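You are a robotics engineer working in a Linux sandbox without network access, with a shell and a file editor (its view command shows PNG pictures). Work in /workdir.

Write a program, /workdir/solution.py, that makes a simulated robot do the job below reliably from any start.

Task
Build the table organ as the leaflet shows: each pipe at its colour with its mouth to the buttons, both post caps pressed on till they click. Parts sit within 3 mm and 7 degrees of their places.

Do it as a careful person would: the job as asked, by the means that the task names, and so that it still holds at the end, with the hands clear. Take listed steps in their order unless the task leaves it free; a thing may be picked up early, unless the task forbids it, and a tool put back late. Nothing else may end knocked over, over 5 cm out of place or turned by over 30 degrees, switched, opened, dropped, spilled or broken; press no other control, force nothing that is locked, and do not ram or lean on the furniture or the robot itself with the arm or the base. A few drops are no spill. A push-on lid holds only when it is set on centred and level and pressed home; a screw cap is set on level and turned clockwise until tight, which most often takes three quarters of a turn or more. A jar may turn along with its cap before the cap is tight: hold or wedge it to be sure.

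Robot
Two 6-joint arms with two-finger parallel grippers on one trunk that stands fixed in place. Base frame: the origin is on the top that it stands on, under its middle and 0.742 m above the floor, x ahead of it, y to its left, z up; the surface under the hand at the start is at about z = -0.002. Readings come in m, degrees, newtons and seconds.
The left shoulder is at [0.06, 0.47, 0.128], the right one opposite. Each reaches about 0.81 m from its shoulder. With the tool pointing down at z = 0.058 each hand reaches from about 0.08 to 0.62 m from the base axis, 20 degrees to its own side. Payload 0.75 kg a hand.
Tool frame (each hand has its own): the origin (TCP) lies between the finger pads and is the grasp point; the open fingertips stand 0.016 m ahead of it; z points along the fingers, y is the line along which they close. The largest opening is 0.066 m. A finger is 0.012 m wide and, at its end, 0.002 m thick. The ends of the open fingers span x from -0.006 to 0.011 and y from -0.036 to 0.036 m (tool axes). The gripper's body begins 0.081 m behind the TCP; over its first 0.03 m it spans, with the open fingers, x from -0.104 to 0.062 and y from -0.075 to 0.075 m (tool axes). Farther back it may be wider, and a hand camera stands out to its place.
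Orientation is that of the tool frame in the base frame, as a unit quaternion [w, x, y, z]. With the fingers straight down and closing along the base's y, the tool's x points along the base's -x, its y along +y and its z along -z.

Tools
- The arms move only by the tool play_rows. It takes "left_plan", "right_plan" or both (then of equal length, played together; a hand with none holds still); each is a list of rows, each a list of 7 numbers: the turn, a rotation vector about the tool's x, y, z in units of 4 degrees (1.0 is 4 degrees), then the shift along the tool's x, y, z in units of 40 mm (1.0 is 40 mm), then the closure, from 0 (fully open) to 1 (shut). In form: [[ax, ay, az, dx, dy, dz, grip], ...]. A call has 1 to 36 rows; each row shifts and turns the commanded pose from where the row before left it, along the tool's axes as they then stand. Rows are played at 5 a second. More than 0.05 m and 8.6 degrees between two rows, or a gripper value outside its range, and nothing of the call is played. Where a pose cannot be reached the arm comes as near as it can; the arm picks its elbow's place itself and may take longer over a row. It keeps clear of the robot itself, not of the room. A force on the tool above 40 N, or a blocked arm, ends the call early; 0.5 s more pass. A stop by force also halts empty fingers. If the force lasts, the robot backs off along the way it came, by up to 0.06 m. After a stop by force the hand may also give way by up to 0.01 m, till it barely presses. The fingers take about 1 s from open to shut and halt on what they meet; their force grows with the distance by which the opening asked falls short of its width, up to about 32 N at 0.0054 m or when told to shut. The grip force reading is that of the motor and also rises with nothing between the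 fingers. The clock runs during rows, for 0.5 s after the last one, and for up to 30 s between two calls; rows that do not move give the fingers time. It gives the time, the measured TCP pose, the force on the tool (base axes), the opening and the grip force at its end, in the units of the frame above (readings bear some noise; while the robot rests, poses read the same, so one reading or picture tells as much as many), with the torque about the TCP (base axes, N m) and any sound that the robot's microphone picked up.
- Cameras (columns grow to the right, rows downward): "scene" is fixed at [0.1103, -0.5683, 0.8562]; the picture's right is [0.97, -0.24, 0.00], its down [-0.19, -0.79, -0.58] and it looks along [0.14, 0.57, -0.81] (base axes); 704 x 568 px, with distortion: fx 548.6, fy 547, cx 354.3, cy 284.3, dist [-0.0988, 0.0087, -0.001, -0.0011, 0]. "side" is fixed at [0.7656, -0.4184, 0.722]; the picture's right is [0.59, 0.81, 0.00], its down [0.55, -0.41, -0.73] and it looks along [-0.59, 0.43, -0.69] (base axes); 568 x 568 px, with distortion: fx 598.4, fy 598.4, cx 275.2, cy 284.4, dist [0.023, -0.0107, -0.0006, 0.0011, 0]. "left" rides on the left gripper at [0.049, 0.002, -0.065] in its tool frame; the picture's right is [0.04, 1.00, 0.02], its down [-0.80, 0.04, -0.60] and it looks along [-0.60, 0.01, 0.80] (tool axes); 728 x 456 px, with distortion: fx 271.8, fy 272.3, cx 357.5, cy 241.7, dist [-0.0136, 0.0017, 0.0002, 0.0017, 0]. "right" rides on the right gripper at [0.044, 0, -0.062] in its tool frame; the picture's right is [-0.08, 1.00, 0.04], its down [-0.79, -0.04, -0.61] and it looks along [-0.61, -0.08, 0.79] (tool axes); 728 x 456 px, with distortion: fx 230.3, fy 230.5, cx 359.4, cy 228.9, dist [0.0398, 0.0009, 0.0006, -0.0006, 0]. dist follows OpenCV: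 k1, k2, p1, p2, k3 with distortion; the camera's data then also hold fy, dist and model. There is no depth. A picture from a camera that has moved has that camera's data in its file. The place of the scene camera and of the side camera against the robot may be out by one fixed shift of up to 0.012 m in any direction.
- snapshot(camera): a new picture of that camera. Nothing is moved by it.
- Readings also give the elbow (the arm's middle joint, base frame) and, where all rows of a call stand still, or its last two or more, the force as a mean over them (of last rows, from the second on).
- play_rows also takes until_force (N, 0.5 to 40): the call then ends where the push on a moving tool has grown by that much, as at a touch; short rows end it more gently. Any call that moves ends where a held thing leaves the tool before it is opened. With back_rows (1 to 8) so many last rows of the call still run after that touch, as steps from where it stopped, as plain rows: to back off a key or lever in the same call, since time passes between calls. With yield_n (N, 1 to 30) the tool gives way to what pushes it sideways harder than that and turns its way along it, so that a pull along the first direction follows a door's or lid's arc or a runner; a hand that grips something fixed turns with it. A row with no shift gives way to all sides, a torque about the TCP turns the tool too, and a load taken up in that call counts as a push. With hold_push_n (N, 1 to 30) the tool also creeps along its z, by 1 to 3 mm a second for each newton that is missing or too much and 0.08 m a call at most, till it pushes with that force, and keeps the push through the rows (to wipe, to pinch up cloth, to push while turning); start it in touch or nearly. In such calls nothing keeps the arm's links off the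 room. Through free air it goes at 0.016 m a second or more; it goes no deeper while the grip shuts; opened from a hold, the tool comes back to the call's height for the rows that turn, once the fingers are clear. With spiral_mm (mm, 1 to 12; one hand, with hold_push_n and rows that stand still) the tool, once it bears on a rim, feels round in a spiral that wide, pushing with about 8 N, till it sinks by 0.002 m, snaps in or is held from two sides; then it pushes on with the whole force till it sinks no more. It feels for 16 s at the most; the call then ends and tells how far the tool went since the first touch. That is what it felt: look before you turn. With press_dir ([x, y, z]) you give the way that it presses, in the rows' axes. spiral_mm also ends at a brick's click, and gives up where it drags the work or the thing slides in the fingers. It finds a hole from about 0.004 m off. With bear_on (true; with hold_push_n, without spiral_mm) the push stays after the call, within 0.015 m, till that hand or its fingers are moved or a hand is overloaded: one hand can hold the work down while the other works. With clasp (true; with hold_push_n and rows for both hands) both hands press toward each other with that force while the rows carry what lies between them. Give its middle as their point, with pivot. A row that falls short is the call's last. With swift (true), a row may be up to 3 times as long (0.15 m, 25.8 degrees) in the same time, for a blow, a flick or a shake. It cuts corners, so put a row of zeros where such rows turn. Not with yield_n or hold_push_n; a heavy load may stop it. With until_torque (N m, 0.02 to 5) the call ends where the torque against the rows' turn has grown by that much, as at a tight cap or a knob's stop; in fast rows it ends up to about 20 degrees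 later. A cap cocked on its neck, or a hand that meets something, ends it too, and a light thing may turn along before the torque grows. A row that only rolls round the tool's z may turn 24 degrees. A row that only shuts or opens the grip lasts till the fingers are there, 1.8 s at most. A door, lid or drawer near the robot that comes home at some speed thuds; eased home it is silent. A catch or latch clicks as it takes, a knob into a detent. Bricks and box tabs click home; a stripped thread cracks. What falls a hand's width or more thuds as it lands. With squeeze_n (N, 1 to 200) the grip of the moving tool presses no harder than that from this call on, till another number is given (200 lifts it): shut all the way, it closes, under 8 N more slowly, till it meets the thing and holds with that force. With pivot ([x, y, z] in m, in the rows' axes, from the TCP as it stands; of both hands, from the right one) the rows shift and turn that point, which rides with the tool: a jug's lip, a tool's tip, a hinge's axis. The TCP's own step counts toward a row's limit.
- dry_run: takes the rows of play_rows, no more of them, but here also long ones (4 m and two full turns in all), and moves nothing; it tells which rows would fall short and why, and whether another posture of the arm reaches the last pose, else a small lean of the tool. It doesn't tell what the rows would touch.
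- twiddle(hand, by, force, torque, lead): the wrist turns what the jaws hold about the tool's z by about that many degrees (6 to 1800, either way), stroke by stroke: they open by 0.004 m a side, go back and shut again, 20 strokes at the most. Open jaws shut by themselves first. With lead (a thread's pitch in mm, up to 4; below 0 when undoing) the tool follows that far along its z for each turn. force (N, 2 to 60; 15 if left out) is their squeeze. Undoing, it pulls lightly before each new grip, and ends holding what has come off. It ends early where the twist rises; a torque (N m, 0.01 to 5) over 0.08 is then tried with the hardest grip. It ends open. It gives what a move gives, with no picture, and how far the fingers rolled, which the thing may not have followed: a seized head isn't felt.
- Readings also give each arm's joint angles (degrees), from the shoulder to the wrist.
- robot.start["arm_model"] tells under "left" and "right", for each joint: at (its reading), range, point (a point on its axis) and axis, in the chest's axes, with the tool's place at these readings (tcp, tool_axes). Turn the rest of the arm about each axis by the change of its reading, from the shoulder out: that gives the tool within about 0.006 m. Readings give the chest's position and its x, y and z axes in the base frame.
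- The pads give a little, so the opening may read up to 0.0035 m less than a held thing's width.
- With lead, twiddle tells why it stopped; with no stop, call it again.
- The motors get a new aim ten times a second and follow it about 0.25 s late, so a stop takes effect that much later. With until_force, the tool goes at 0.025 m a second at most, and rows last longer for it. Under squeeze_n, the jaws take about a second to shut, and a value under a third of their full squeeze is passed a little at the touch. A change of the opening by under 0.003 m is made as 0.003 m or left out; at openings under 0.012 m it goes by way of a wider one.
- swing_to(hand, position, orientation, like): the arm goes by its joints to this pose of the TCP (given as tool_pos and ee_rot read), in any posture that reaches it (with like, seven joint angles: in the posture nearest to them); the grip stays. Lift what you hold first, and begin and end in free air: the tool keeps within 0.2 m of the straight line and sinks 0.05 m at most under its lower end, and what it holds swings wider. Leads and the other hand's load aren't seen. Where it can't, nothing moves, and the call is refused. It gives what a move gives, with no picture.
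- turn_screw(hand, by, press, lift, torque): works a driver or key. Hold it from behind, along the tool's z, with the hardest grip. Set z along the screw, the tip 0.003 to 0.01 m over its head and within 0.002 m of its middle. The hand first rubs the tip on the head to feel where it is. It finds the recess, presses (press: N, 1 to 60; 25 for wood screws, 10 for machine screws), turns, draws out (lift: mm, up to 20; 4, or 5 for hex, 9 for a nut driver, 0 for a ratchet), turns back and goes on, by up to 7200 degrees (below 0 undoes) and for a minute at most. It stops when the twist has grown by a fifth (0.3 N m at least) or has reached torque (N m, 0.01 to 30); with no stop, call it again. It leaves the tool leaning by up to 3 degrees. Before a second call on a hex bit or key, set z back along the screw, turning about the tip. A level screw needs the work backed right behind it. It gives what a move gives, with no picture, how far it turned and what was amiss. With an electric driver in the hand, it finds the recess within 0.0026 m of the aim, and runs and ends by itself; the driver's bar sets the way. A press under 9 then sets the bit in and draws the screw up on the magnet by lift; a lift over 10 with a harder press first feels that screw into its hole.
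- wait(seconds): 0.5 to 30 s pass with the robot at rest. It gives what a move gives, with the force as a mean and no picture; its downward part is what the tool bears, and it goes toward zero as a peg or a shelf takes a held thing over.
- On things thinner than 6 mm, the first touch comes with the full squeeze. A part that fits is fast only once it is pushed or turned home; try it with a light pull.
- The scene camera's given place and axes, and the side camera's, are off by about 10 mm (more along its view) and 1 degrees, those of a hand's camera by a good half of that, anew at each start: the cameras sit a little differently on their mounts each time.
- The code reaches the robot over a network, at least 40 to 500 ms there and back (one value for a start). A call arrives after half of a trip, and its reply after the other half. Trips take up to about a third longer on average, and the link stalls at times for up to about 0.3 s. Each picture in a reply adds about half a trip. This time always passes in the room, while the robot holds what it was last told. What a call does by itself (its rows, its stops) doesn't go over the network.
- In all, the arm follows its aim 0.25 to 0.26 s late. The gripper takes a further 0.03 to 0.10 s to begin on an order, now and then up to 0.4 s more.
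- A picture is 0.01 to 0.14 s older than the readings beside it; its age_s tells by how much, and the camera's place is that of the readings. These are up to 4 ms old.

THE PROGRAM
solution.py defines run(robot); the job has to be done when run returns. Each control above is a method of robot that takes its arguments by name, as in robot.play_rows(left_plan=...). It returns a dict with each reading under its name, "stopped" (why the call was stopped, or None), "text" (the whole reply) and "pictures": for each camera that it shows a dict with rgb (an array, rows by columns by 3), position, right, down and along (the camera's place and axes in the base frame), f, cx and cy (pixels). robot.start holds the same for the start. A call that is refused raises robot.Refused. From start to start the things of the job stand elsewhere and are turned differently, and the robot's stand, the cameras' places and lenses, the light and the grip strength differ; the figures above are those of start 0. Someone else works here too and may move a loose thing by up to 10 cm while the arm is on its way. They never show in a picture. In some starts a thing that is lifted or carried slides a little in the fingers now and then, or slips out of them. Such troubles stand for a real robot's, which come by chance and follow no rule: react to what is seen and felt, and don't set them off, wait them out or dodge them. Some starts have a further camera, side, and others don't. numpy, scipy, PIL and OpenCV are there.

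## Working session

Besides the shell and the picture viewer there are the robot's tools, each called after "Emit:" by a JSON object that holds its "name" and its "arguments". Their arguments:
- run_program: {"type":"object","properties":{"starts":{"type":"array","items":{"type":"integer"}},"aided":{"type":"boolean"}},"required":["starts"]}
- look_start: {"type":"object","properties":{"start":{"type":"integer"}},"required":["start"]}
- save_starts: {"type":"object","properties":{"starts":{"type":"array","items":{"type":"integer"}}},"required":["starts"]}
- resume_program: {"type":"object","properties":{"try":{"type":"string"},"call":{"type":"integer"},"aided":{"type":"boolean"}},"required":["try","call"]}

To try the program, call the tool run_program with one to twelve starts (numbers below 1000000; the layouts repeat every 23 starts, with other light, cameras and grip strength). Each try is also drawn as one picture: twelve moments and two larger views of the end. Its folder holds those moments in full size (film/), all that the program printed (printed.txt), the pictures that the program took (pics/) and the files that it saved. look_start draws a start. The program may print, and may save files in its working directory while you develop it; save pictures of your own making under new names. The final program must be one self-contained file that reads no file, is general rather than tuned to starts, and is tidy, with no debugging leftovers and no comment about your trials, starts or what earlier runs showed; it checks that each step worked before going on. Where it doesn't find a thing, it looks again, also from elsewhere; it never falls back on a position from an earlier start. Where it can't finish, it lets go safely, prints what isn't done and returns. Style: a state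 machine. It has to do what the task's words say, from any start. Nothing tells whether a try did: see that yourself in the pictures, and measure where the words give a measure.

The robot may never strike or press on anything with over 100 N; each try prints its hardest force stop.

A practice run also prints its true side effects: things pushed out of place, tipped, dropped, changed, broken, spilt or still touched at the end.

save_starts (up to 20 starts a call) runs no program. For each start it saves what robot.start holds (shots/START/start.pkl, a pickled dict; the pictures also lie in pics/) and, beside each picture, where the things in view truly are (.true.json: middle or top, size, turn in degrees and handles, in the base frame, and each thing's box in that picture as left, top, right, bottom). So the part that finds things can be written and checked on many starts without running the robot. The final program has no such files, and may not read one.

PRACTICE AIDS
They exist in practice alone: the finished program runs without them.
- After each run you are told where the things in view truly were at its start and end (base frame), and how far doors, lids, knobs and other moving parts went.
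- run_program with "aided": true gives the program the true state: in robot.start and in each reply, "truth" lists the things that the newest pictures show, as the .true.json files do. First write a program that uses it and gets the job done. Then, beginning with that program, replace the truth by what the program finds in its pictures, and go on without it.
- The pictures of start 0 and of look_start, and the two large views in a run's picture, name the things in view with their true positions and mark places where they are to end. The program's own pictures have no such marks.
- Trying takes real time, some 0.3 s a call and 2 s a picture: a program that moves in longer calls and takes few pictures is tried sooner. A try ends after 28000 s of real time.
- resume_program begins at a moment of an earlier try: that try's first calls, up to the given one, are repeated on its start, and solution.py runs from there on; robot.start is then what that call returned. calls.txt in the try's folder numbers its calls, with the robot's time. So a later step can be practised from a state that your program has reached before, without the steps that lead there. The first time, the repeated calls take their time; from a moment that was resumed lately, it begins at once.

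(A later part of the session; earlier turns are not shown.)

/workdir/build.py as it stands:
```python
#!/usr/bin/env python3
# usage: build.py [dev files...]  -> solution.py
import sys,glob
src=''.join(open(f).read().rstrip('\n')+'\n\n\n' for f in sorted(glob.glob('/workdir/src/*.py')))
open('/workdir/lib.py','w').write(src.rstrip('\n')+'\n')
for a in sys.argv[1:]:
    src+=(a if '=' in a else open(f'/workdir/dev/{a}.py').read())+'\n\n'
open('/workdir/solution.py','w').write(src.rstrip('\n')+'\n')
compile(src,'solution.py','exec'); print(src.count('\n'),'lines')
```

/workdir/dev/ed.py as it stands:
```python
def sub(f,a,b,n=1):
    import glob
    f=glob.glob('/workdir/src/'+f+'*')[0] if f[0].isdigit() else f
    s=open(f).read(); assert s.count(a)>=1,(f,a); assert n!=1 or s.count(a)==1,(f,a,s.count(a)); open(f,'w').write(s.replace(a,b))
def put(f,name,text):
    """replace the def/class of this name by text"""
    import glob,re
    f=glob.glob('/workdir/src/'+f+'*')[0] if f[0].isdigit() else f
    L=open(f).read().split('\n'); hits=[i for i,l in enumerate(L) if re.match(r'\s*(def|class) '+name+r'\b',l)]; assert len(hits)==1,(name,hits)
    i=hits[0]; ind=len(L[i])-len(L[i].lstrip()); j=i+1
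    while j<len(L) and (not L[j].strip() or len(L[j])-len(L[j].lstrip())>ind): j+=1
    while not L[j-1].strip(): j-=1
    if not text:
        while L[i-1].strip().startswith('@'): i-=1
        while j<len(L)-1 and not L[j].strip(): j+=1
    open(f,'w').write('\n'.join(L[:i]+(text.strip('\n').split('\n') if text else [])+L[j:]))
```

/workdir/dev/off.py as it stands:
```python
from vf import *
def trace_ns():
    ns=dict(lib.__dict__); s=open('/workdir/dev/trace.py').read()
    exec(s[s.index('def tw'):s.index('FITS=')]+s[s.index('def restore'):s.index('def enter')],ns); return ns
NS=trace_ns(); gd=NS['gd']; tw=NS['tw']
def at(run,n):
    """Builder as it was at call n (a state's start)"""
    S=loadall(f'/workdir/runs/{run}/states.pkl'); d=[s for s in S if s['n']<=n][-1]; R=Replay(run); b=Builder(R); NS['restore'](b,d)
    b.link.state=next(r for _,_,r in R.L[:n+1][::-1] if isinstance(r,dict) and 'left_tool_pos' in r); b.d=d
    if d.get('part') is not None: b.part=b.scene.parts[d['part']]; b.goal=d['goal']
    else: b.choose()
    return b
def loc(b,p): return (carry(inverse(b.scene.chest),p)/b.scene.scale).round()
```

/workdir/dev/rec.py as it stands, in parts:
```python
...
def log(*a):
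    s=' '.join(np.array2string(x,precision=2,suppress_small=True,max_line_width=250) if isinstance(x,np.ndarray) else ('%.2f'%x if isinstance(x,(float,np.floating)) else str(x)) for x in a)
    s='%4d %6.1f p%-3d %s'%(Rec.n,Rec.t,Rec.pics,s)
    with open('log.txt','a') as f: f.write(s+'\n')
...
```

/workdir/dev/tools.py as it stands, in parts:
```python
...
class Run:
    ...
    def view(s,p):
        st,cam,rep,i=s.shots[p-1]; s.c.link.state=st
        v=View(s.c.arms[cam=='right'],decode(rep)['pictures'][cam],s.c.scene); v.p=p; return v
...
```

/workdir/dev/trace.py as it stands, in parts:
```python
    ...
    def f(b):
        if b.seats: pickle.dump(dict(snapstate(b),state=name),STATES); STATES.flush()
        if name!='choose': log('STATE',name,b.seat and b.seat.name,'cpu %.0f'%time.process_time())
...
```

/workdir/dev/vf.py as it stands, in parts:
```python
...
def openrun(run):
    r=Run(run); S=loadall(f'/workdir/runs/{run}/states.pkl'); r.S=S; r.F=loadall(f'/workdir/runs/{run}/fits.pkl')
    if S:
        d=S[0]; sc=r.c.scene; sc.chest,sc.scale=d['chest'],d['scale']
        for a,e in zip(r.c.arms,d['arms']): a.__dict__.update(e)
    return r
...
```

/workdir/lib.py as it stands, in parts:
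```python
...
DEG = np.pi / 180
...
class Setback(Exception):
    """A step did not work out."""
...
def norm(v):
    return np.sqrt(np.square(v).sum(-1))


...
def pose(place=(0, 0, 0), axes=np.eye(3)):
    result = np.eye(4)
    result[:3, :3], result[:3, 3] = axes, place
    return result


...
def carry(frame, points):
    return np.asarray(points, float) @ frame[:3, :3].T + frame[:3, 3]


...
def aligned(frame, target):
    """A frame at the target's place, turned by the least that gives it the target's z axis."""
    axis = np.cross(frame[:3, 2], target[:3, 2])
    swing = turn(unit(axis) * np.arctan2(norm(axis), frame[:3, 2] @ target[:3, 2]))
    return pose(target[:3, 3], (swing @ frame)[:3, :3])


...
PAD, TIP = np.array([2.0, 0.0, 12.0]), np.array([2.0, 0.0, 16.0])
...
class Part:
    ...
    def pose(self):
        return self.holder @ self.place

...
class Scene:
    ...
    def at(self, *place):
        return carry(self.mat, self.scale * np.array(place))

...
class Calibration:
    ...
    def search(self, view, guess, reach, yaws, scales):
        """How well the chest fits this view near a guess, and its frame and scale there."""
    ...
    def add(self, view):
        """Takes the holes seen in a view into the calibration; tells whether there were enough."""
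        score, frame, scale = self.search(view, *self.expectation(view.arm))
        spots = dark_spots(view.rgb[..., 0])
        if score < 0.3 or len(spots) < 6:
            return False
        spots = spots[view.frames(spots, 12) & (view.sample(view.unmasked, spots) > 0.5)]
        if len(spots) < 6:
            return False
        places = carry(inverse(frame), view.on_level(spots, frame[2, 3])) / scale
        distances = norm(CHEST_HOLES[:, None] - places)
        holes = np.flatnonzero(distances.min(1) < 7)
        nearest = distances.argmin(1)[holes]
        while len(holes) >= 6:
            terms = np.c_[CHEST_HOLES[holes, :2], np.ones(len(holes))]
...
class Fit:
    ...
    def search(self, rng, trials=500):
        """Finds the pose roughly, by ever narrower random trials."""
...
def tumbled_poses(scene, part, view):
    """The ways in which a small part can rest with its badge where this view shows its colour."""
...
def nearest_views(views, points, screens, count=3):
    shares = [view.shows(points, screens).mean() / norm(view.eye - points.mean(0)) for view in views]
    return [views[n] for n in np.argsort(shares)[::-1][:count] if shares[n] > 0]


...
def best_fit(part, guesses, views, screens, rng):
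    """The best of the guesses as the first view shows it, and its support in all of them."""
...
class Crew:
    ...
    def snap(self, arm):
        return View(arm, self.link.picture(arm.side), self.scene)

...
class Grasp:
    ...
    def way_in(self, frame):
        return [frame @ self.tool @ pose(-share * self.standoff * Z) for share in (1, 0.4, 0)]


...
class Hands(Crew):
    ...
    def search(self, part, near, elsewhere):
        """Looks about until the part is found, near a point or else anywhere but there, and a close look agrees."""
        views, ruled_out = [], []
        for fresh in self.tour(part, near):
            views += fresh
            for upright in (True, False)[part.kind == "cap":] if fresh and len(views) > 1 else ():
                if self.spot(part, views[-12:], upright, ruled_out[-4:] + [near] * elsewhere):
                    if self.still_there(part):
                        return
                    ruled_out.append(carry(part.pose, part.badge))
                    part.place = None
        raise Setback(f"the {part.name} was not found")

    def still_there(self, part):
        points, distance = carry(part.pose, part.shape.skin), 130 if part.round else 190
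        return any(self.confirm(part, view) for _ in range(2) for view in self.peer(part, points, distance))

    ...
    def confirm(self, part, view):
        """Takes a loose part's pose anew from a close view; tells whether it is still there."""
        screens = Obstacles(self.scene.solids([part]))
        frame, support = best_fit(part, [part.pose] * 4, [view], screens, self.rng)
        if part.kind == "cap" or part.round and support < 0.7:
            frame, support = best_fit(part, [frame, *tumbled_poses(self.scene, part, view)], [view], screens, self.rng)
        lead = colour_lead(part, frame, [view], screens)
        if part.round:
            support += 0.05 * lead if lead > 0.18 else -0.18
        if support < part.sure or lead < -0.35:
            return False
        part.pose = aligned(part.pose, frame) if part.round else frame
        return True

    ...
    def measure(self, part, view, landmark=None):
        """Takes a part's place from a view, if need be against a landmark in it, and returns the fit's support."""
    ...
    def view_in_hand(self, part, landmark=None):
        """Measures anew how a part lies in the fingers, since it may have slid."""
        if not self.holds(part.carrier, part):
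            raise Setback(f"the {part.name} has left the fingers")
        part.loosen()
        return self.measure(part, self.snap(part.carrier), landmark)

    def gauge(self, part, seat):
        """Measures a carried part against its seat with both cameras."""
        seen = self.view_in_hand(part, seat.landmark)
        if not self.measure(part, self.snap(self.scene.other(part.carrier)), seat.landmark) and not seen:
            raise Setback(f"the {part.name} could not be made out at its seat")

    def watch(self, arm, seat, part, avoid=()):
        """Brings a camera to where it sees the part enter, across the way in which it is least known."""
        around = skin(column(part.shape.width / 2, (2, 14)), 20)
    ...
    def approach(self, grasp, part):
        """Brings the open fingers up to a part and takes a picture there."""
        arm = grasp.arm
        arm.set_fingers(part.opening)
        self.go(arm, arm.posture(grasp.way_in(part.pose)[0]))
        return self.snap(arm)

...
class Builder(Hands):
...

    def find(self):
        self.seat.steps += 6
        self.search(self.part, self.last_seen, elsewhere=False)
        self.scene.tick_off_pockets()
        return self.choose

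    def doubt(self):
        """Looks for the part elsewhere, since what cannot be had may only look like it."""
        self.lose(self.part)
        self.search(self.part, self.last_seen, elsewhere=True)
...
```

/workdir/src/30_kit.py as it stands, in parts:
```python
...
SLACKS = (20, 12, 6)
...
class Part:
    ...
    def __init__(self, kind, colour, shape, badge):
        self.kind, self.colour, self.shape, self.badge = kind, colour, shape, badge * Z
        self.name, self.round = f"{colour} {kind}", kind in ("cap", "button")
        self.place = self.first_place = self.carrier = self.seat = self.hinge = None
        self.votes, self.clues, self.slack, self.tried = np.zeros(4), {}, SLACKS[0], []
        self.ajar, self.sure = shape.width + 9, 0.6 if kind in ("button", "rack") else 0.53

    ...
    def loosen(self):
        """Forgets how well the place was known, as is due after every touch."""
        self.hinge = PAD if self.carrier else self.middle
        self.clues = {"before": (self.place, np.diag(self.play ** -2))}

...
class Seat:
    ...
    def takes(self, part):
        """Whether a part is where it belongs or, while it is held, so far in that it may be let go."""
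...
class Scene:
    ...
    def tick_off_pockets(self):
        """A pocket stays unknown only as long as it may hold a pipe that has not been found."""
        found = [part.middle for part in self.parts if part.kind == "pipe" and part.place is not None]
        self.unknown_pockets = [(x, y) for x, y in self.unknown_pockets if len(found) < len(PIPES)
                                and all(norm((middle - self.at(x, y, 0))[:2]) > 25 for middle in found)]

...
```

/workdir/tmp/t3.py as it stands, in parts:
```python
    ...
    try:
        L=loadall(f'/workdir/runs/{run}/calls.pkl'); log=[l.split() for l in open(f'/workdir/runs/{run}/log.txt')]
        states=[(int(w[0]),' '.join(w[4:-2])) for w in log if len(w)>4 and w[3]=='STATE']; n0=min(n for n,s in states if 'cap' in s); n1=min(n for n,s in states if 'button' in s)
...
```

```bash
cd /workdir && ./lg 025_start61 745 800 "TEXT|travel|  line" | cut -c1-130 | head -70
```

```text
745 p220 confirm True [1. -2.3 -0.4] [0.4 1.3 0.0] [-26.7 -339.9 -46.4]
748 p220 grip r 15.20
749 p220 STATE plan button 5 cpu 112
750 p221 sight white button r 221 0.6 27 [0.0 0.3 -1.0 -1.2 -0.8 0.7]
750 p221 chain r(h26 p29 a-60)
750 p221 STATE present button 5 cpu 112
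755 p222 sight brown chest r 222 0.7 182 [-0.0 -0.1 0.2 -0.1 0.0 -0.0]
755 p222 sight white button r 222 0.7 30 [0.0 -0.3 -0.3 -0.6 0.1 0.3]
755 p222 measure own [-1.7 0.8 24.0 0.0 -0.7 59.7] d [0.0 -0. -0.0] doubt 0.84
760 p223 sight brown chest l 223 0.7 260 [-0.1 -0.3 -0.0 -0.1 0.1 -0.0]
760 p223 sight white button l 223 0.7 31 [-0.0 0.0 -0.0 0.0 0.4 -0.0]
760 p223 measure l [-1.8 0.8 24.1 0.0 -0.7 59.7] d [-0.0 0.0 -0.0] doubt 0.22
760 p223 STATE lower button 5 cpu 113
762 p224 sight brown chest r 224 0.7 172 [0.0 -0.2 0.2 -0.1 0.0 -0.0]
762 p224 sight white button r 224 0.7 30 [0.0 -0.1 0.1 -0.0 0.1 0.]
762 p224 measure own [0.9 -0.8 13.0 -0.1 -0.1 60.2] d [0.0 -0.0 -0.0] doubt 0.86
763 p225 sight brown chest l 225 0.7 258 [-0.1 -0.1 0.0 -0.1 0.1 0.0]
763 p225 sight white button l 225 0.6 13 [0.4 -0. -0.2 0.0 -1.0 -0.]
763 p225 measure left FAILED
768 p225 feel moved [-0.1 -1.1 -10.8] False
769 p226 sight brown chest r 226 0.8 83 [-0.0 -0.4 0.2 -0.0 -0.0 -0.1]
769 p226 sight white button r 226 0.4 6 [-0.2 0.2 -0.1 -0.0 -0.3 0.0]
769 p226 sight white button r 226 0.3 14 [0.1 0.2 -1.7 -0.3 -2.5 0.1]
769 p226 measure right FAILED
770 p227 sight brown chest l 227 0.7 227 [0.3 -0.5 -0.1 -0.1 0.1 -0.0]
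770 p227 sight white button l 227 0.0 0 [0. 0. 0. 0. 0. 0.]
770 p227 measure left FAILED
770 p227 SETBACK lower the white button could not be made out at its seat
770 p227 STATE recover button 5 cpu 114
776 p228 sight brown chest l 228 0.6 345 [-0.1 0.0 -0.0 -0.1 0.0 -0.1]
776 p228 sight brown chest l 228 0.6 345 [-0.1 0.0 -0.0 -0.1 0.0 -0.1]
776 p228 sight brown chest l 228 0.6 345 [-0.1 0.0 -0.0 -0.1 0.0 -0.1]
776 p228 board [-0.0 0.0 0. 0. 0. -0.1]
776 p228 STATE plan button 5 cpu 115
777 p229 sight white button r 229 0.7 28 [-0.1 0.1 0.4 0.4 1. -0.2]
777 p229 chain r(h26 p30 a-60)
777 p229 STATE present button 5 cpu 116
782 p230 sight brown chest r 230 0.7 182 [0.0 -0.7 0.0 -0.2 0.0 -0.2]
782 p230 sight white button r 230 0.7 29 [-0.2 0.1 0.5 0.1 -0.0 -0.0]
782 p230 measure own [1.1 -0.4 23.6 0.0 0.3 60.1] d [0.0 -0.0 -0.0] doubt 0.81
786 p231 sight brown chest l 231 0.8 249 [-0.4 -0.8 -0.0 -0.2 0.1 -0.1]
786 p231 sight white button l 231 0.8 31 [0.7 0.0 -0.9 0.0 -1.0 -0.0]
786 p231 measure l [0.5 -0.2 24.3 -0.4 0.6 60.1] d [-0.0 -0.1 -0.0] doubt 0.23
786 p231 STATE lower button 5 cpu 117
788 p232 sight brown chest r 232 0.7 179 [0.1 -0.3 -0.1 -0.2 0.0 -0.2]
788 p232 sight white button r 232 0.7 30 [-0.0 -0.1 0.2 0.1 0.0 -0.0]
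788 p232 measure own [-0.4 0.7 11.1 -0.2 -0.1 59.8] d [0.0 -0.0 -0.0] doubt 0.91
789 p233 sight brown chest l 233 0.8 249 [-0.5 -0.6 -0.1 -0.1 0.2 -0.2]
789 p233 sight white button l 233 0.5 11 [0.4 -0.0 -0.2 0.0 -0.9 -0.0]
789 p233 measure left FAILED
794 p233 feel moved [-0.0 0.2 -12.6] False
795 p234 sight brown chest r 234 0.8 86 [0.1 -0.9 0.0 -0.1 -0.0 -0.3]
795 p234 sight white button r 234 0.4 6 [-0.4 0.1 -0.1 -0.0 -0. 0.0]
795 p234 sight white button r 234 0.5 8 [0.0 -0.4 -0.3 -0.0 5.0 -0.0]
795 p234 measure right FAILED
796 p235 sight brown chest l 235 0.7 210 [0.0 -1.1 -0.2 -0.2 0.2 -0.2]
796 p235 sight white button l 235 0.0 0 [0. 0. 0. 0. 0. 0.]
796 p235 measure left FAILED
796 p235 SETBACK lower the white button could not be made out at its seat
796 p235 STATE recover button 5 cpu 118
```

```bash
cd /workdir && ./lg 025_start61 738 750 "TEXT|travel" | cut -c1-130;  ./lg 025_start61 822 1000 "TEXT|travel|  line|  sight|measure|board" | cut -c1-130 | head -70; ./py dev/vf.py 025_start61 4 400 220:120 221:200 223:100 224:200 225:100 226:200 227:100
```

```text
739 p217 line l 28 err(tool) [-0.4 -0.3 0.8 -0.0 -0.1 0.1]
739 p217 STATE inspect button 1 cpu 110
741 p219 sight brown chest l 218 0.7 299 [0.3 -0.1 0.2 0.1 -0.0 0.0]
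741 p219 sight brown chest r 219 0.7 220 [-0.2 -0.2 -0.0 -0.0 0.1 -0.2]
741 p219 board [0.0 -0.1 0. 0. 0. -0.0]
741 p219 sight brown chest l 218 0.7 299 [0.0 -0.1 0.4 0.1 -0.0 0.1]
741 p219 sight white button l 218 0.8 44 [0.0 -2.0 -1.7 1.6 0.2 -0.1]
741 p219 measure l [0.2 -1.6 -15.6 1.0 0.1 -74.6] d [0.0 -0.0 -0.2] doubt 1.25
741 p219 sight brown chest r 219 0.7 216 [-0. 0.1 0.0 -0.0 0.1 -0.1]
741 p219 sight white button r 219 0.7 48 [0.4 1.1 0.8 -2.1 1.7 -0.1]
741 p219 measure r [-0.4 -1.3 -14.4 1.9 1.5 -74.5] d [0.6 0.0 -0.2] doubt 0.53
741 p219 STATE pick button 5 cpu 111
741 p219 chain r(h29 p30 a-60)
745 p220 confirm True [1. -2.3 -0.4] [0.4 1.3 0.0] [-26.7 -339.9 -46.4]
746 p220 line r 20 err(tool) [1.0 0.6 -0.8 -0.1 -0.0 0.4]
747 p220 line r 12 err(tool) [-0.3 -0.9 1.1 -0.0 0.2 -0.1]
748 p220 grip r 15.20
749 p220 line r 35 err(tool) [-0.3 -1.9 1.4 0.3 0.2 -0.0]
749 p220 STATE plan button 5 cpu 112
750 p221 sight white button r 221 0.6 27 [0.0 0.3 -1.0 -1.2 -0.8 0.7]
750 p221 chain r(h26 p29 a-60)
750 p221 STATE present button 5 cpu 112
826 p244 STATE put_aside button 5 cpu 123
826 p244 STATE lay_down button 5 cpu 123
832 p244 STATE pick button 5 cpu 123
832 p244 chain r(h29 p30 a120)
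835 p245 confirm True [2.8 1.6 -2.2] [-1.1 -2.4 0.2] [-46. -209.2 -45.2]
838 p245 grip r 15.20
839 p245 STATE plan button 5 cpu 125
840 p246 chain r(h28 p26 a120)
840 p246 STATE present button 5 cpu 125
848 p248 STATE lower button 5 cpu 126
856 p250 feel moved [0.4 -0.1 -13.0] False
858 p252 STATE release button 5 cpu 127
860 p252 STATE inspect button 5 cpu 127
862 p254 STATE pick button 6 cpu 128
862 p254 chain r(h29 p45 a-0)
866 p255 confirm True [1.4 0.7 -0.3] [5.6 3.3 -0.4] [-8.9 -248.7 -45.5]
869 p255 grip r 15.20
870 p255 STATE plan button 6 cpu 129
871 p256 chain r(h30 p44 a-0)
871 p256 STATE present button 6 cpu 129
877 p258 STATE lower button 6 cpu 130
885 p260 feel moved [-0.2 -0.0 -13.9] False
887 p262 STATE release button 6 cpu 131
889 p262 STATE inspect button 6 cpu 131
891 p264 STATE pick button 7 cpu 132
891 p264 chain r(h29 p30 a-60)
895 p265 confirm True [-0. -1.4 -3.5] [2.3 0.6 0.0] [-17.0 -389.2 -46.5]
898 p265 grip r 15.20
899 p265 STATE plan button 7 cpu 133
900 p266 chain r(h28 p30 a-60)
900 p266 STATE present button 7 cpu 133
906 p268 STATE lower button 7 cpu 134
914 p270 feel moved [-1.3 0.8 -11.4] False
916 p272 SETBACK lower the white button could not be made out at its seat
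916 p272 STATE recover button 7 cpu 135
921 p273 STATE plan button 7 cpu 136
922 p274 chain r(h26 p29 a-60)
922 p274 STATE present button 7 cpu 136
928 p276 STATE lower button 7 cpu 137
936 p278 feel moved [-0.4 -0.9 -12.1] False
938 p280 STATE release button 7 cpu 138
940 p280 STATE inspect button 7 cpu 138
942 p282 STATE pick button 8 cpu 139
942 p282 chain r(h29 p30 a-30)
946 p283 confirm False [0. 0. 0.] [0. 0. 0.] [-156.2 -150.3 -43.9]
946 p283 SETBACK pick the white button was not seen in its place
946 p283 STATE recover button 8 cpu 140
954 p285 confirm False [0. 0. 0.] [0. 0. 0.] [-156.2 -150.3 -43.9]
960 p286 confirm False [0. 0. 0.] [0. 0. 0.] [-156.2 -150.3 -43.9]
960 p286 STATE find button 8 cpu 143
966 p288 spot white button True [-101. -163. -36.] [-0.0 -0.0 1.] 
969 p289 confirm True [22.8 -3.9 -16.8] [-26.2 -75.2 -4.2] [-59.9 -171.2 -37.3]
969 p289 STATE pick button 8 cpu 144
969 p289 SETBACK chain no way was found to bring the white button to its seat
969 p289 SETBACK chain no way was found to bring the white button to its seat
969 p289 chain r(h29 p60 a-30)
973 p290 confirm True [-0.2 0.4 -1.2] [-1.9 -6.4 2.3] [-59.9 -170.0 -36.5]
976 p290 STATE recover button 8 cpu 147
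987 p292 confirm True [-0.5 -1.7 -0.1] [0.5 2.0 5.3] [-60.0 -170.2 -37.3]
987 p292 STATE pick button 8 cpu 149
987 p292 SETBACK chain no way was found to bring the white button to its seat
987 p292 SETBACK chain no way was found to bring the white button to its seat
987 p292 chain r(h29 p-90 a150) resting r(h29 p45 a-30)
991 p293 confirm True [0.2 -0.3 -0.4] [-0.9 -3.8 -4.6] [-60.0 -172.0 -36.5]
994 p293 grip r 15.20
995 p293 STATE plan button 8 cpu 152
996 p294 chain r(h27 p-90 a149) resting r(h29 p-45 a150)
996 p294 STATE lay_down button 8 cpu 153
```

View /workdir/tmp/m.png

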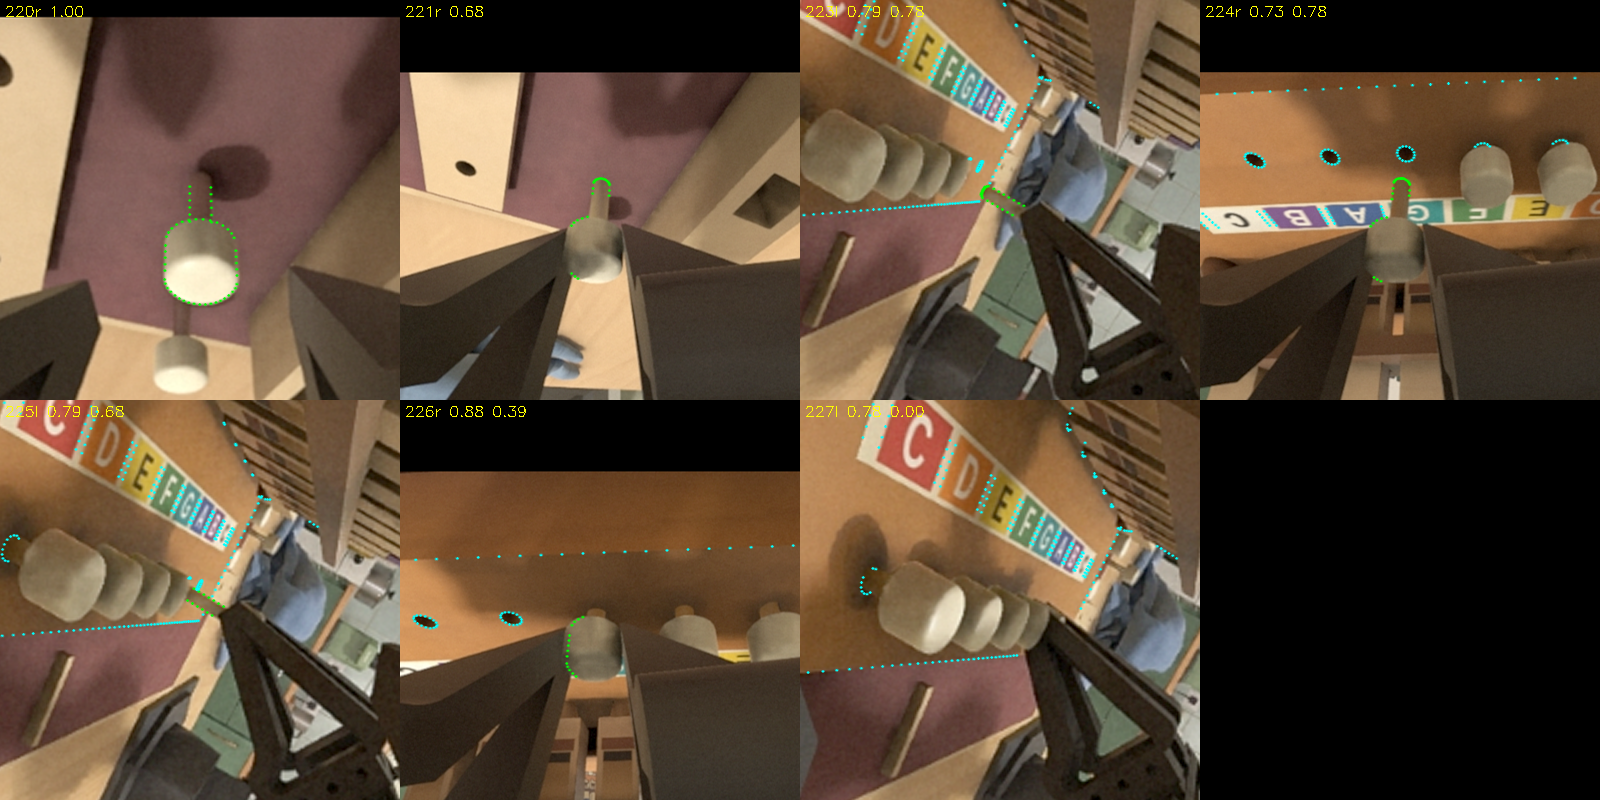

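```bash
cd /workdir && for f in runs/0{18,19,2}*/log.txt; do awk -v r=$(basename $(dirname $f)) '/feel moved/{f=$0; fn=$1} /  sight (white|brass|dark|red|blue|green|teal|yellow|orange|purple)/{s[i++%4]=$9"/"$10} /SETBACK lower.*made out/{gsub(/ +/," ",f); print r,$1,$8, (fn>$1-3? f:"before feel"), s[(i+1)%4],s[(i+2)%4],s[(i+3)%4]}' $f; done | head -30; echo; cat runs/02[2-5]*/log.txt | awk '/STATE/{st=$5" "$6} /feel moved/&&st=="lower button"{gsub(/[][]/," "); z=$8; w=1; next} w&&/STATE|  line/{print int(z-0.5), ($5=="release"?"release":$5=="recover"?"recover":"retry"); w=0}' | sort -n | uniq -c
```

```text
018_start0 1228 button before feel 0.38/54 0.39/50 0.40/38
020_start12 908 button before feel 0.48/62 0.51/68 0.53/51
020_start12 921 button before feel 0.47/70 0.49/69 0.51/60
020_start12 941 button  939 1726.5 p274 feel moved [ -4.64 -5.39 -21.78] False 0.38/14 0.50/19 0.35/10
020_start12 1209 button 1207 2271.6 p356 feel moved [-4.46 8.27 0.25] False 0.72/34 0.56/29 0.00/5
020_start12 1255 button before feel 0.61/30 0.71/43 0.68/55
020_start12 1268 button before feel 0.68/55 0.76/55 0.68/52
020_start12 1281 button before feel 0.68/52 0.73/52 0.73/53
020_start12 1307 button before feel 0.76/55 0.73/55 0.66/32
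020_start12 1320 button before feel 0.66/32 0.77/54 0.67/55
020_start12 1340 button 1338 2442.9 p412 feel moved [ 0.51 0.2 -6.8 ] False 0.78/26 0.56/24 0.00/0
020_start12 1625 button before feel 0.63/37 0.60/44 0.70/58
020_start12 1638 button before feel 0.60/44 0.70/58 0.73/58
020_start12 1651 button before feel 0.70/58 0.73/58 0.72/58
020_start12 1755 button before feel 0.64/17 0.69/16 0.70/18
020_start12 1821 button before feel 0.65/20 0.77/26 0.79/26
020_start12 1847 button before feel 0.79/26 0.67/19 0.73/24
020_start12 1867 button 1865 3418.0 p602 feel moved [-2.71 -1.08 -0.24] False 0.73/24 0.67/17 0.76/24
020_start12 1917 pipe before feel 0.37/96 0.35/16 0.38/54
020_start12 1938 pipe 1936 3548.3 p626 feel moved [ 8.02 2.92 -21.49] False 0.58/78 0.33/46 0.37/72
020_start12 1952 pipe before feel 0.38/28 0.41/52 0.51/92
020_start12 1993 pipe 1991 3670.6 p644 feel moved [ -4.94 -0.37 -10.17] False 0.30/53 0.50/206 0.32/136
020_start12 2007 pipe before feel 0.32/135 0.23/62 0.33/113
020_start12 2021 pipe before feel 0.33/186 0.20/58 0.37/193
020_start12 2124 pipe before feel 0.39/77 0.32/28 0.34/83
020_start12 2138 pipe before feel 0.35/172 0.29/16 0.33/107
020_start12 2168 pipe before feel 0.39/109 0.00/0 0.39/101
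020_start12 2182 pipe before feel 0.35/171 0.00/0 0.33/156
020_start12 2196 pipe before feel 0.13/23 0.00/0 0.40/88
020_start12 2372 pipe 2370 4390.0 p777 feel moved [-0.47 1.17 -0.39] False 0.00/0 0.45/41 0.53/30

      5 -16 release
     39 -15 release
      2 -15 retry
     42 -14 release
      1 -13 recover
     51 -13 release
      1 -13 retry
      1 -12 recover
     54 -12 release
      3 -12 retry
      2 -11 recover
     16 -11 release
      7 -10 release
      6 -9 release
      3 -8 release
      2 -7 retry
      1 -2 recover
      1 0 retry
```

```bash
cd /workdir && cat > tmp/e5.py <<'EOF'
from ed import *
put('80','gauge','''
    def gauge(self, part, seat):
        """Measures a carried part against its seat with both cameras; a small one may be hidden once it is in."""
        own = self.view_in_hand(part, seat.landmark)
        other = self.measure(part, self.snap(self.scene.other(part.carrier)), seat.landmark)
        if not (own or other or part.round and seat.takes(part)):
            raise Setback(f"the {part.name} could not be made out at its seat")
''')
EOF
./py tmp/e5.py; ./lg 025_start46 205 240 "TEXT|travel|  sight" | cut -c1-130 | head -30; ./lg 025_start61 969 978 "TEXT|  sight" | cut -c1-150
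```

```text
206 p63 confirm True [-1.6 2.4 1.6] [-24.1 -79.2 -4.3] [-153.3 -305.6 -46.1]
206 p63 STATE pick right cap cpu 59
206 p63 chain r(h9 p0 a120)
209 p64 confirm True [3.2 -1.8 0.1] [24.7 77.8 4.1] [-159.3 -304.4 -35.2]
209 p64 STATE pick right cap cpu 60
209 p64 chain r(h9 p-60 a180)
212 p65 confirm True [-6.5 2.0 -1.7] [-24.9 -77.2 7.9] [-157.5 -306.4 -47.7]
212 p65 STATE pick right cap cpu 61
212 p65 chain r(h9 p0 a30)
215 p66 confirm True [7.7 -1.8 0.5] [11.8 -7.0 -1.2] [-147.9 -307.2 -47.2]
216 p66 line r 17 err(tool) [0.4 0.1 -0.2 0.1 -0.0 0.2]
217 p66 line r 11 err(tool) [0.4 -0.0 -0.2 -0.1 -0. 0.0]
218 p66 grip r 21.60
218 p66 SETBACK pick the fingers missed the brass cap
218 p66 STATE recover right cap cpu 63
221 p66 line l 25 err(tool) [-0.9 0.6 2.1 -0.2 -0.2 0.0]
223 p66 line r 25 err(tool) [0.1 0.5 1.3 -0.1 0.4 0.1]
227 p67 board [0.1 0.0 0. 0. 0. -0.0]
230 p68 confirm True [-0.1 -0.9 0.4] [27.6 82.0 12.0] [-158.3 -305.3 -35.5]
230 p68 STATE pick right cap cpu 64
230 p68 chain r(h9 p-60 a180)
234 p69 confirm True [-2.8 0.4 2.0] [37.9 104.7 137.7] [-141.1 -314.1 -33.4]
234 p69 STATE pick right cap cpu 65
234 p69 chain r(h9 p60 a-0)
237 p70 confirm True [2.3 -0.4 -0.2] [-51.4 -138.9 -92.6] [-158.8 -305.4 -33.0]
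237 p70 STATE pick right cap cpu 67
237 p70 chain r(h9 p-75 a180)
240 p71 confirm True [2.0 -0.5 -0.3] [-1.3 -4.4 1.1] [-156.8 -306.4 -34.2]
969 p289 confirm True [22.8 -3.9 -16.8] [-26.2 -75.2 -4.2] [-59.9 -171.2 -37.3]
969 p289 STATE pick button 8 cpu 144
969 p289 SETBACK chain no way was found to bring the white button to its seat
969 p289 SETBACK chain no way was found to bring the white button to its seat
969 p289 chain r(h29 p60 a-30)
972 p289 travel r 4 [60. -3. 144. -70. 20. -29.] err [-1.0 -0.5 -1.2]
973 p290 confirm True [-0.2 0.4 -1.2] [-1.9 -6.4 2.3] [-59.9 -170.0 -36.5]
974 p290 line r 19 err(tool) [1.2 0.3 -1.0 0.1 -0.0 0.1]
975 p290 line r 12 err(tool) [3.1 -0.3 -3.5 0.7 0.5 0.0]
976 p290 STOPPED play_rows stopped in row 1 (right hand): the force on the tool passed its limit at 40 N (the readings are from after the stop); the c
976 p290 SETBACK play the right arm was stopped: stopped in row 1 (right hand): the force on the tool passed its limit at 40 N (the readings are from 
976 p290 STATE recover button 8 cpu 147
```

```bash
cd /workdir && ./lg 025_start46 240 275 "TEXT|travel|  sight|  line|measure" | cut -c1-130 | head -20; ./py dev/vf.py 025_start46 4 330 63:50 64:50 65:50 66:50 68:50 69:50 70:50 71:50; cat runs/02[2-5]*/log.txt | awk '/STATE/{st=$5" "$7} /confirm/&&st=="pick cap"{gsub(/[][]/," "); a=sqrt($9*$9+$10*$10+$11*$11); print ($5=="False"?"no":a>45?"flip":a>15?"turn":"same")}' | sort | uniq -c
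```

```text
240 p71 confirm True [2.0 -0.5 -0.3] [-1.3 -4.4 1.1] [-156.8 -306.4 -34.2]
243 p71 grip r 15.20
244 p71 STATE plan right cap cpu 68
245 p72 chain r(h10 p-73 a180)
245 p72 STATE present right cap cpu 68
253 p74 STATE lower right cap cpu 69
261 p76 feel moved [-0.4 -2.4 -7.6] False
263 p78 STATE release right cap cpu 69
265 p78 STATE inspect right cap cpu 69
267 p80 board [-0.2 -1.4 0. 0. 0. -0.3]
267 p80 STATE press_home right cap cpu 70
275 p81 grip r 0.00
     23 flip
      9 no
     79 same
      3 turn
```

View /workdir/tmp/m.png

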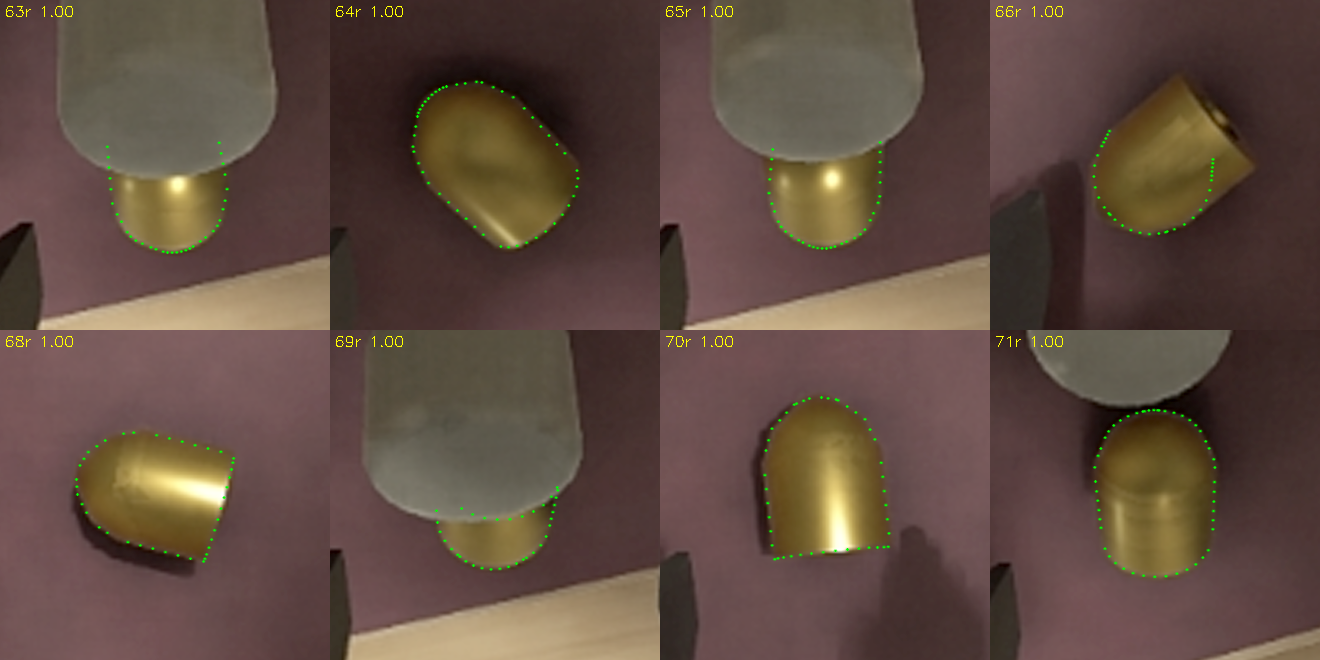

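```bash
cd /workdir && cp lib.py tmp/lib_old.py && cat > dev/cc.py <<'EOF'
# cc.py kind runs : replays the confirms of small parts; prints the axis error against the pose at the good grip
from off import *
kind=sys.argv[1]
for run in sys.argv[2:]:
    r=openrun(run); log=[l.replace('[',' ').replace(']',' ').split() for l in open(f'/workdir/runs/{run}/log.txt')]; seq=[]; n0=None; st=''
    for w in log:
        if len(w)<5: continue
        if w[3]=='STATE':
            st=' '.join(w[4:-2])
            if w[4]=='pick' and kind in st and n0 is None: n0=int(w[0]); seq=[]
            if w[4] in('find','doubt'): n0=None
            if w[4]=='plan' and n0 is not None:
                ref=[f for f in r.F if f[2]==seq[-1][0] and kind in f[1]][-1][3]
                if len(seq)>1 or ref[2,2]<0.9 or kind=='cap':
                    b=at(run,n0); p=b.part; out=[]; e0=np.arccos(np.clip(p.pose[:3,2]@ref[:3,2],-1,1))/DEG
                    for k,old in seq:
                        if k is None: p.views=[]; out.append('grip'); continue
                        v=r.view(k); v.scene=b.scene; ok=b.confirm(p,v); out.append('%d:%s'%(k,'%.0f'%(np.arccos(np.clip(p.pose[:3,2]@ref[:3,2],-1,1))/DEG) if ok else 'no'))
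                    print(run,'up' if ref[2,2]>0.9 else 'lying','%.0f'%e0,*out,'d%.1f'%norm(p.middle-carry(ref,p.shape.middle)),flush=True)
                n0=None
        elif n0 is not None and w[3]=='confirm': seq.append((int(w[2][1:]),w[4]))
        elif n0 is not None and 'missed' in w: seq.append((None,0))
EOF
./py dev/cc.py cap $(cd runs; ls -d 02[2-5]_*) > tmp/cc_old.txt; awk 'NF>5 || $2=="lying" || $4!~/:[0-9]$/' tmp/cc_old.txt; wc -l tmp/cc_old.txt
```

```text
022_start24 lying 177 47:0 48:0 d0.1
022_start24 lying 16 59:2 60:5 62:7 63:7 65:9 66:9 67:8 68:7 d3.7
022_start28 lying 3 47:2 d0.3
022_start28 lying 93 58:13 grip 60:9 61:10 62:11 64:6 65:84 66:10 67:7 69:6 70:1 d0.4
022_start33 lying 81 47:9 48:3 d0.3
022_start33 lying 3 59:1 d0.3
022_start35 lying 2 47:0 d0.3
022_start35 lying 2 49:0 d0.1
022_start35 lying 9 60:2 61:0 d1.4
022_start37 lying 2 51:0 d0.0
022_start37 lying 10 70:2 d0.3
022_start38 lying 9 59:3 d0.4
022_start38 lying 83 70:6 71:4 d0.8
022_start40 lying 157 47:3 48:1 d3.4
022_start40 lying 7 59:1 d0.6
022_start41 lying 3 47:0 d0.6
022_start41 lying 7 58:2 d0.1
022_start42 lying 59 62:2 63:3 64:0 d0.1
023_start26 lying 4 59:0 d0.0
023_start26 lying 7 70:0 d0.1
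023_start26 lying 1 72:0 d0.0
023_start29 lying 8 59:0 d0.1
023_start29 lying 12 74:0 d0.1
023_start41 lying 3 55:0 d0.0
023_start41 lying 9 66:0 d0.1
023_start47 lying 2 60:0 d0.0
023_start47 lying 21 71:7 72:0 d0.0
023_start49 lying 3 47:1 d0.3
023_start49 lying 1 58:0 d0.0
023_start51 lying 85 47:2 48:0 d0.0
023_start51 lying 1 59:0 d0.1
023_start57 lying 4 47:1 d0.5
023_start57 lying 2 65:1 d3.5
023_start64 lying 1 54:0 d0.2
023_start64 lying 8 65:2 d1.0
024_start29 lying 1 52:0 d0.0
024_start29 lying 8 63:0 d0.2
024_start31 lying 2 59:0 d0.0
024_start31 lying 7 70:0 d0.0
024_start31 lying 1 79:0 d0.1
024_start31 lying 1 81:0 d0.0
024_start48 lying 8 48:1 d0.6
024_start48 lying 8 59:0 d0.0
024_start48 lying 1 61:0 d0.0
025_start46 lying 6 52:0 d0.1
025_start46 lying 0 63:83 64:1 65:2 66:2 grip 68:4 69:176 70:5 71:2 d0.2
025_start50 lying 78 47:1 48:2 d1.3
025_start53 lying 2 71:0 d0.1
025_start53 lying 8 82:1 d0.3
025_start54 lying 5 47:0 d0.2
025_start54 lying 5 58:0 d0.1
025_start54 lying 1 60:0 d0.0
025_start55 lying 4 47:0 d0.1
025_start55 lying 6 58:0 d0.0
025_start55 lying 0 60:0 d0.0
025_start56 lying 17 47:4 48:3 49:1 d0.2
025_start56 lying 4 60:0 d0.2
025_start56 lying 2 62:0 d0.0
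025_start58 lying 10 47:0 d0.0
025_start58 lying 3 58:2 d2.6
025_start59 lying 1 47:2 d0.5
025_start59 lying 5 58:0 d0.2
025_start60 lying 3 47:1 d0.0
025_start60 lying 2 49:0 d0.0
025_start60 lying 3 60:1 d0.4
025_start61 lying 2 47:0 d0.0
025_start61 lying 76 58:3 59:0 d0.1
025_start62 lying 97 47:3 48:0 d0.3
025_start62 lying 83 59:2 60:0 d0.0
025_start62 lying 6 62:2 d0.1
72 tmp/cc_old.txt
```

```bash
cd /workdir && cat > tmp/e6.py <<'EOF'
from ed import *
sub('80','''        """Takes a loose part's pose anew from a close view; tells whether it is still there."""
''','''        """Takes a loose part's pose anew from a close view; tells whether it is still there.

        Which way a small part lies is judged from the earlier close views as well.
        """
''')
sub('80','''            frame, support = best_fit(part, [frame, *tumbled_poses(self.scene, part, view)], [view], screens, self.rng)
''','''            views = nearest_views([view, *part.views], carry(part.pose, part.shape.skin), screens)
            frame, _ = best_fit(part, [frame, *tumbled_poses(self.scene, part, view)], views, screens, self.rng)
            frame, support = best_fit(part, [frame] * 3, [view], screens, self.rng)
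''')
sub('80','''        part.pose = aligned(part.pose, frame) if part.round else frame
''','''        part.pose, part.views = aligned(part.pose, frame) if part.round else frame, [view, *part.views[:1]]
''')
sub('30','''        self.hinge = PAD if self.carrier else self.middle
''','''        self.hinge, self.views = PAD if self.carrier else self.middle, []
''')
sub('30','''self.votes, self.clues, self.slack, self.tried = np.zeros(4), {}, SLACKS[0], []''','''self.votes, self.clues, self.views, self.slack, self.tried = np.zeros(4), {}, [], SLACKS[0], []''')
sub('80','''        arm = grasp.arm
        for tool in grasp.way_in(part.pose)[1:]:''','''        arm, part.views = grasp.arm, []
        for tool in grasp.way_in(part.pose)[1:]:''')
EOF
./py tmp/e6.py; python3 build.py rec trace "TMAX=4500"; ./py dev/cc.py cap $(cd runs; ls -d 02[2-5]_*) > tmp/cc_new.txt;  awk 'NF>6 || $4!~/:[0-4]$/ || $NF!~/^d[01]/' tmp/cc_new.txt; for f in old new; do awk '{n=split($(NF-1),a,":"); s+=a[2]; d+=substr($NF,2)} END{print s/NR,d/NR}' tmp/cc_$f.txt; done
```

```text
2568 lines
022_start24 lying 16 59:3 60:5 62:6 63:7 65:9 66:6 67:8 68:7 d3.7
022_start28 lying 93 58:14 grip 60:9 61:10 62:10 64:7 65:7 66:9 67:8 69:7 70:2 d0.4
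022_start33 lying 81 47:10 48:2 d0.2
022_start38 lying 83 70:5 71:3 d0.5
022_start40 lying 157 47:3 48:1 d3.3
022_start42 lying 59 62:3 63:2 64:0 d0.2
023_start57 lying 2 65:1 d3.8
025_start46 lying 0 63:79 64:2 65:3 66:2 grip 68:4 69:no 70:5 71:1 d0.2
025_start50 up 1 66:3 d2.5
025_start56 lying 17 47:4 48:3 49:0 d0.0
025_start58 lying 3 58:3 d3.1
0.708333 0.405556
0.902778 0.547222
```

```bash
cd /workdir && cat > tmp/e7.py <<'EOF'
from ed import *
sub('80','''                    if self.still_there(part):
                        return
''','''                    if self.still_there(part):
                        return True
''')
sub('80','''        raise Setback(f"the {part.name} was not found")
''','''        return False
''')
put('90','find','''
    def find(self):
        found = self.search(self.part, self.last_seen, elsewhere=False)
        self.seat.steps += 6 if found else 30
        if not found:
            raise Setback(f"the {self.part.name} was not found")
        self.scene.tick_off_pockets()
        return self.choose
''')
EOF
./py tmp/e7.py; python3 build.py rec trace "TMAX=1500; ORDER='r'"
```

```text
2570 lines
```

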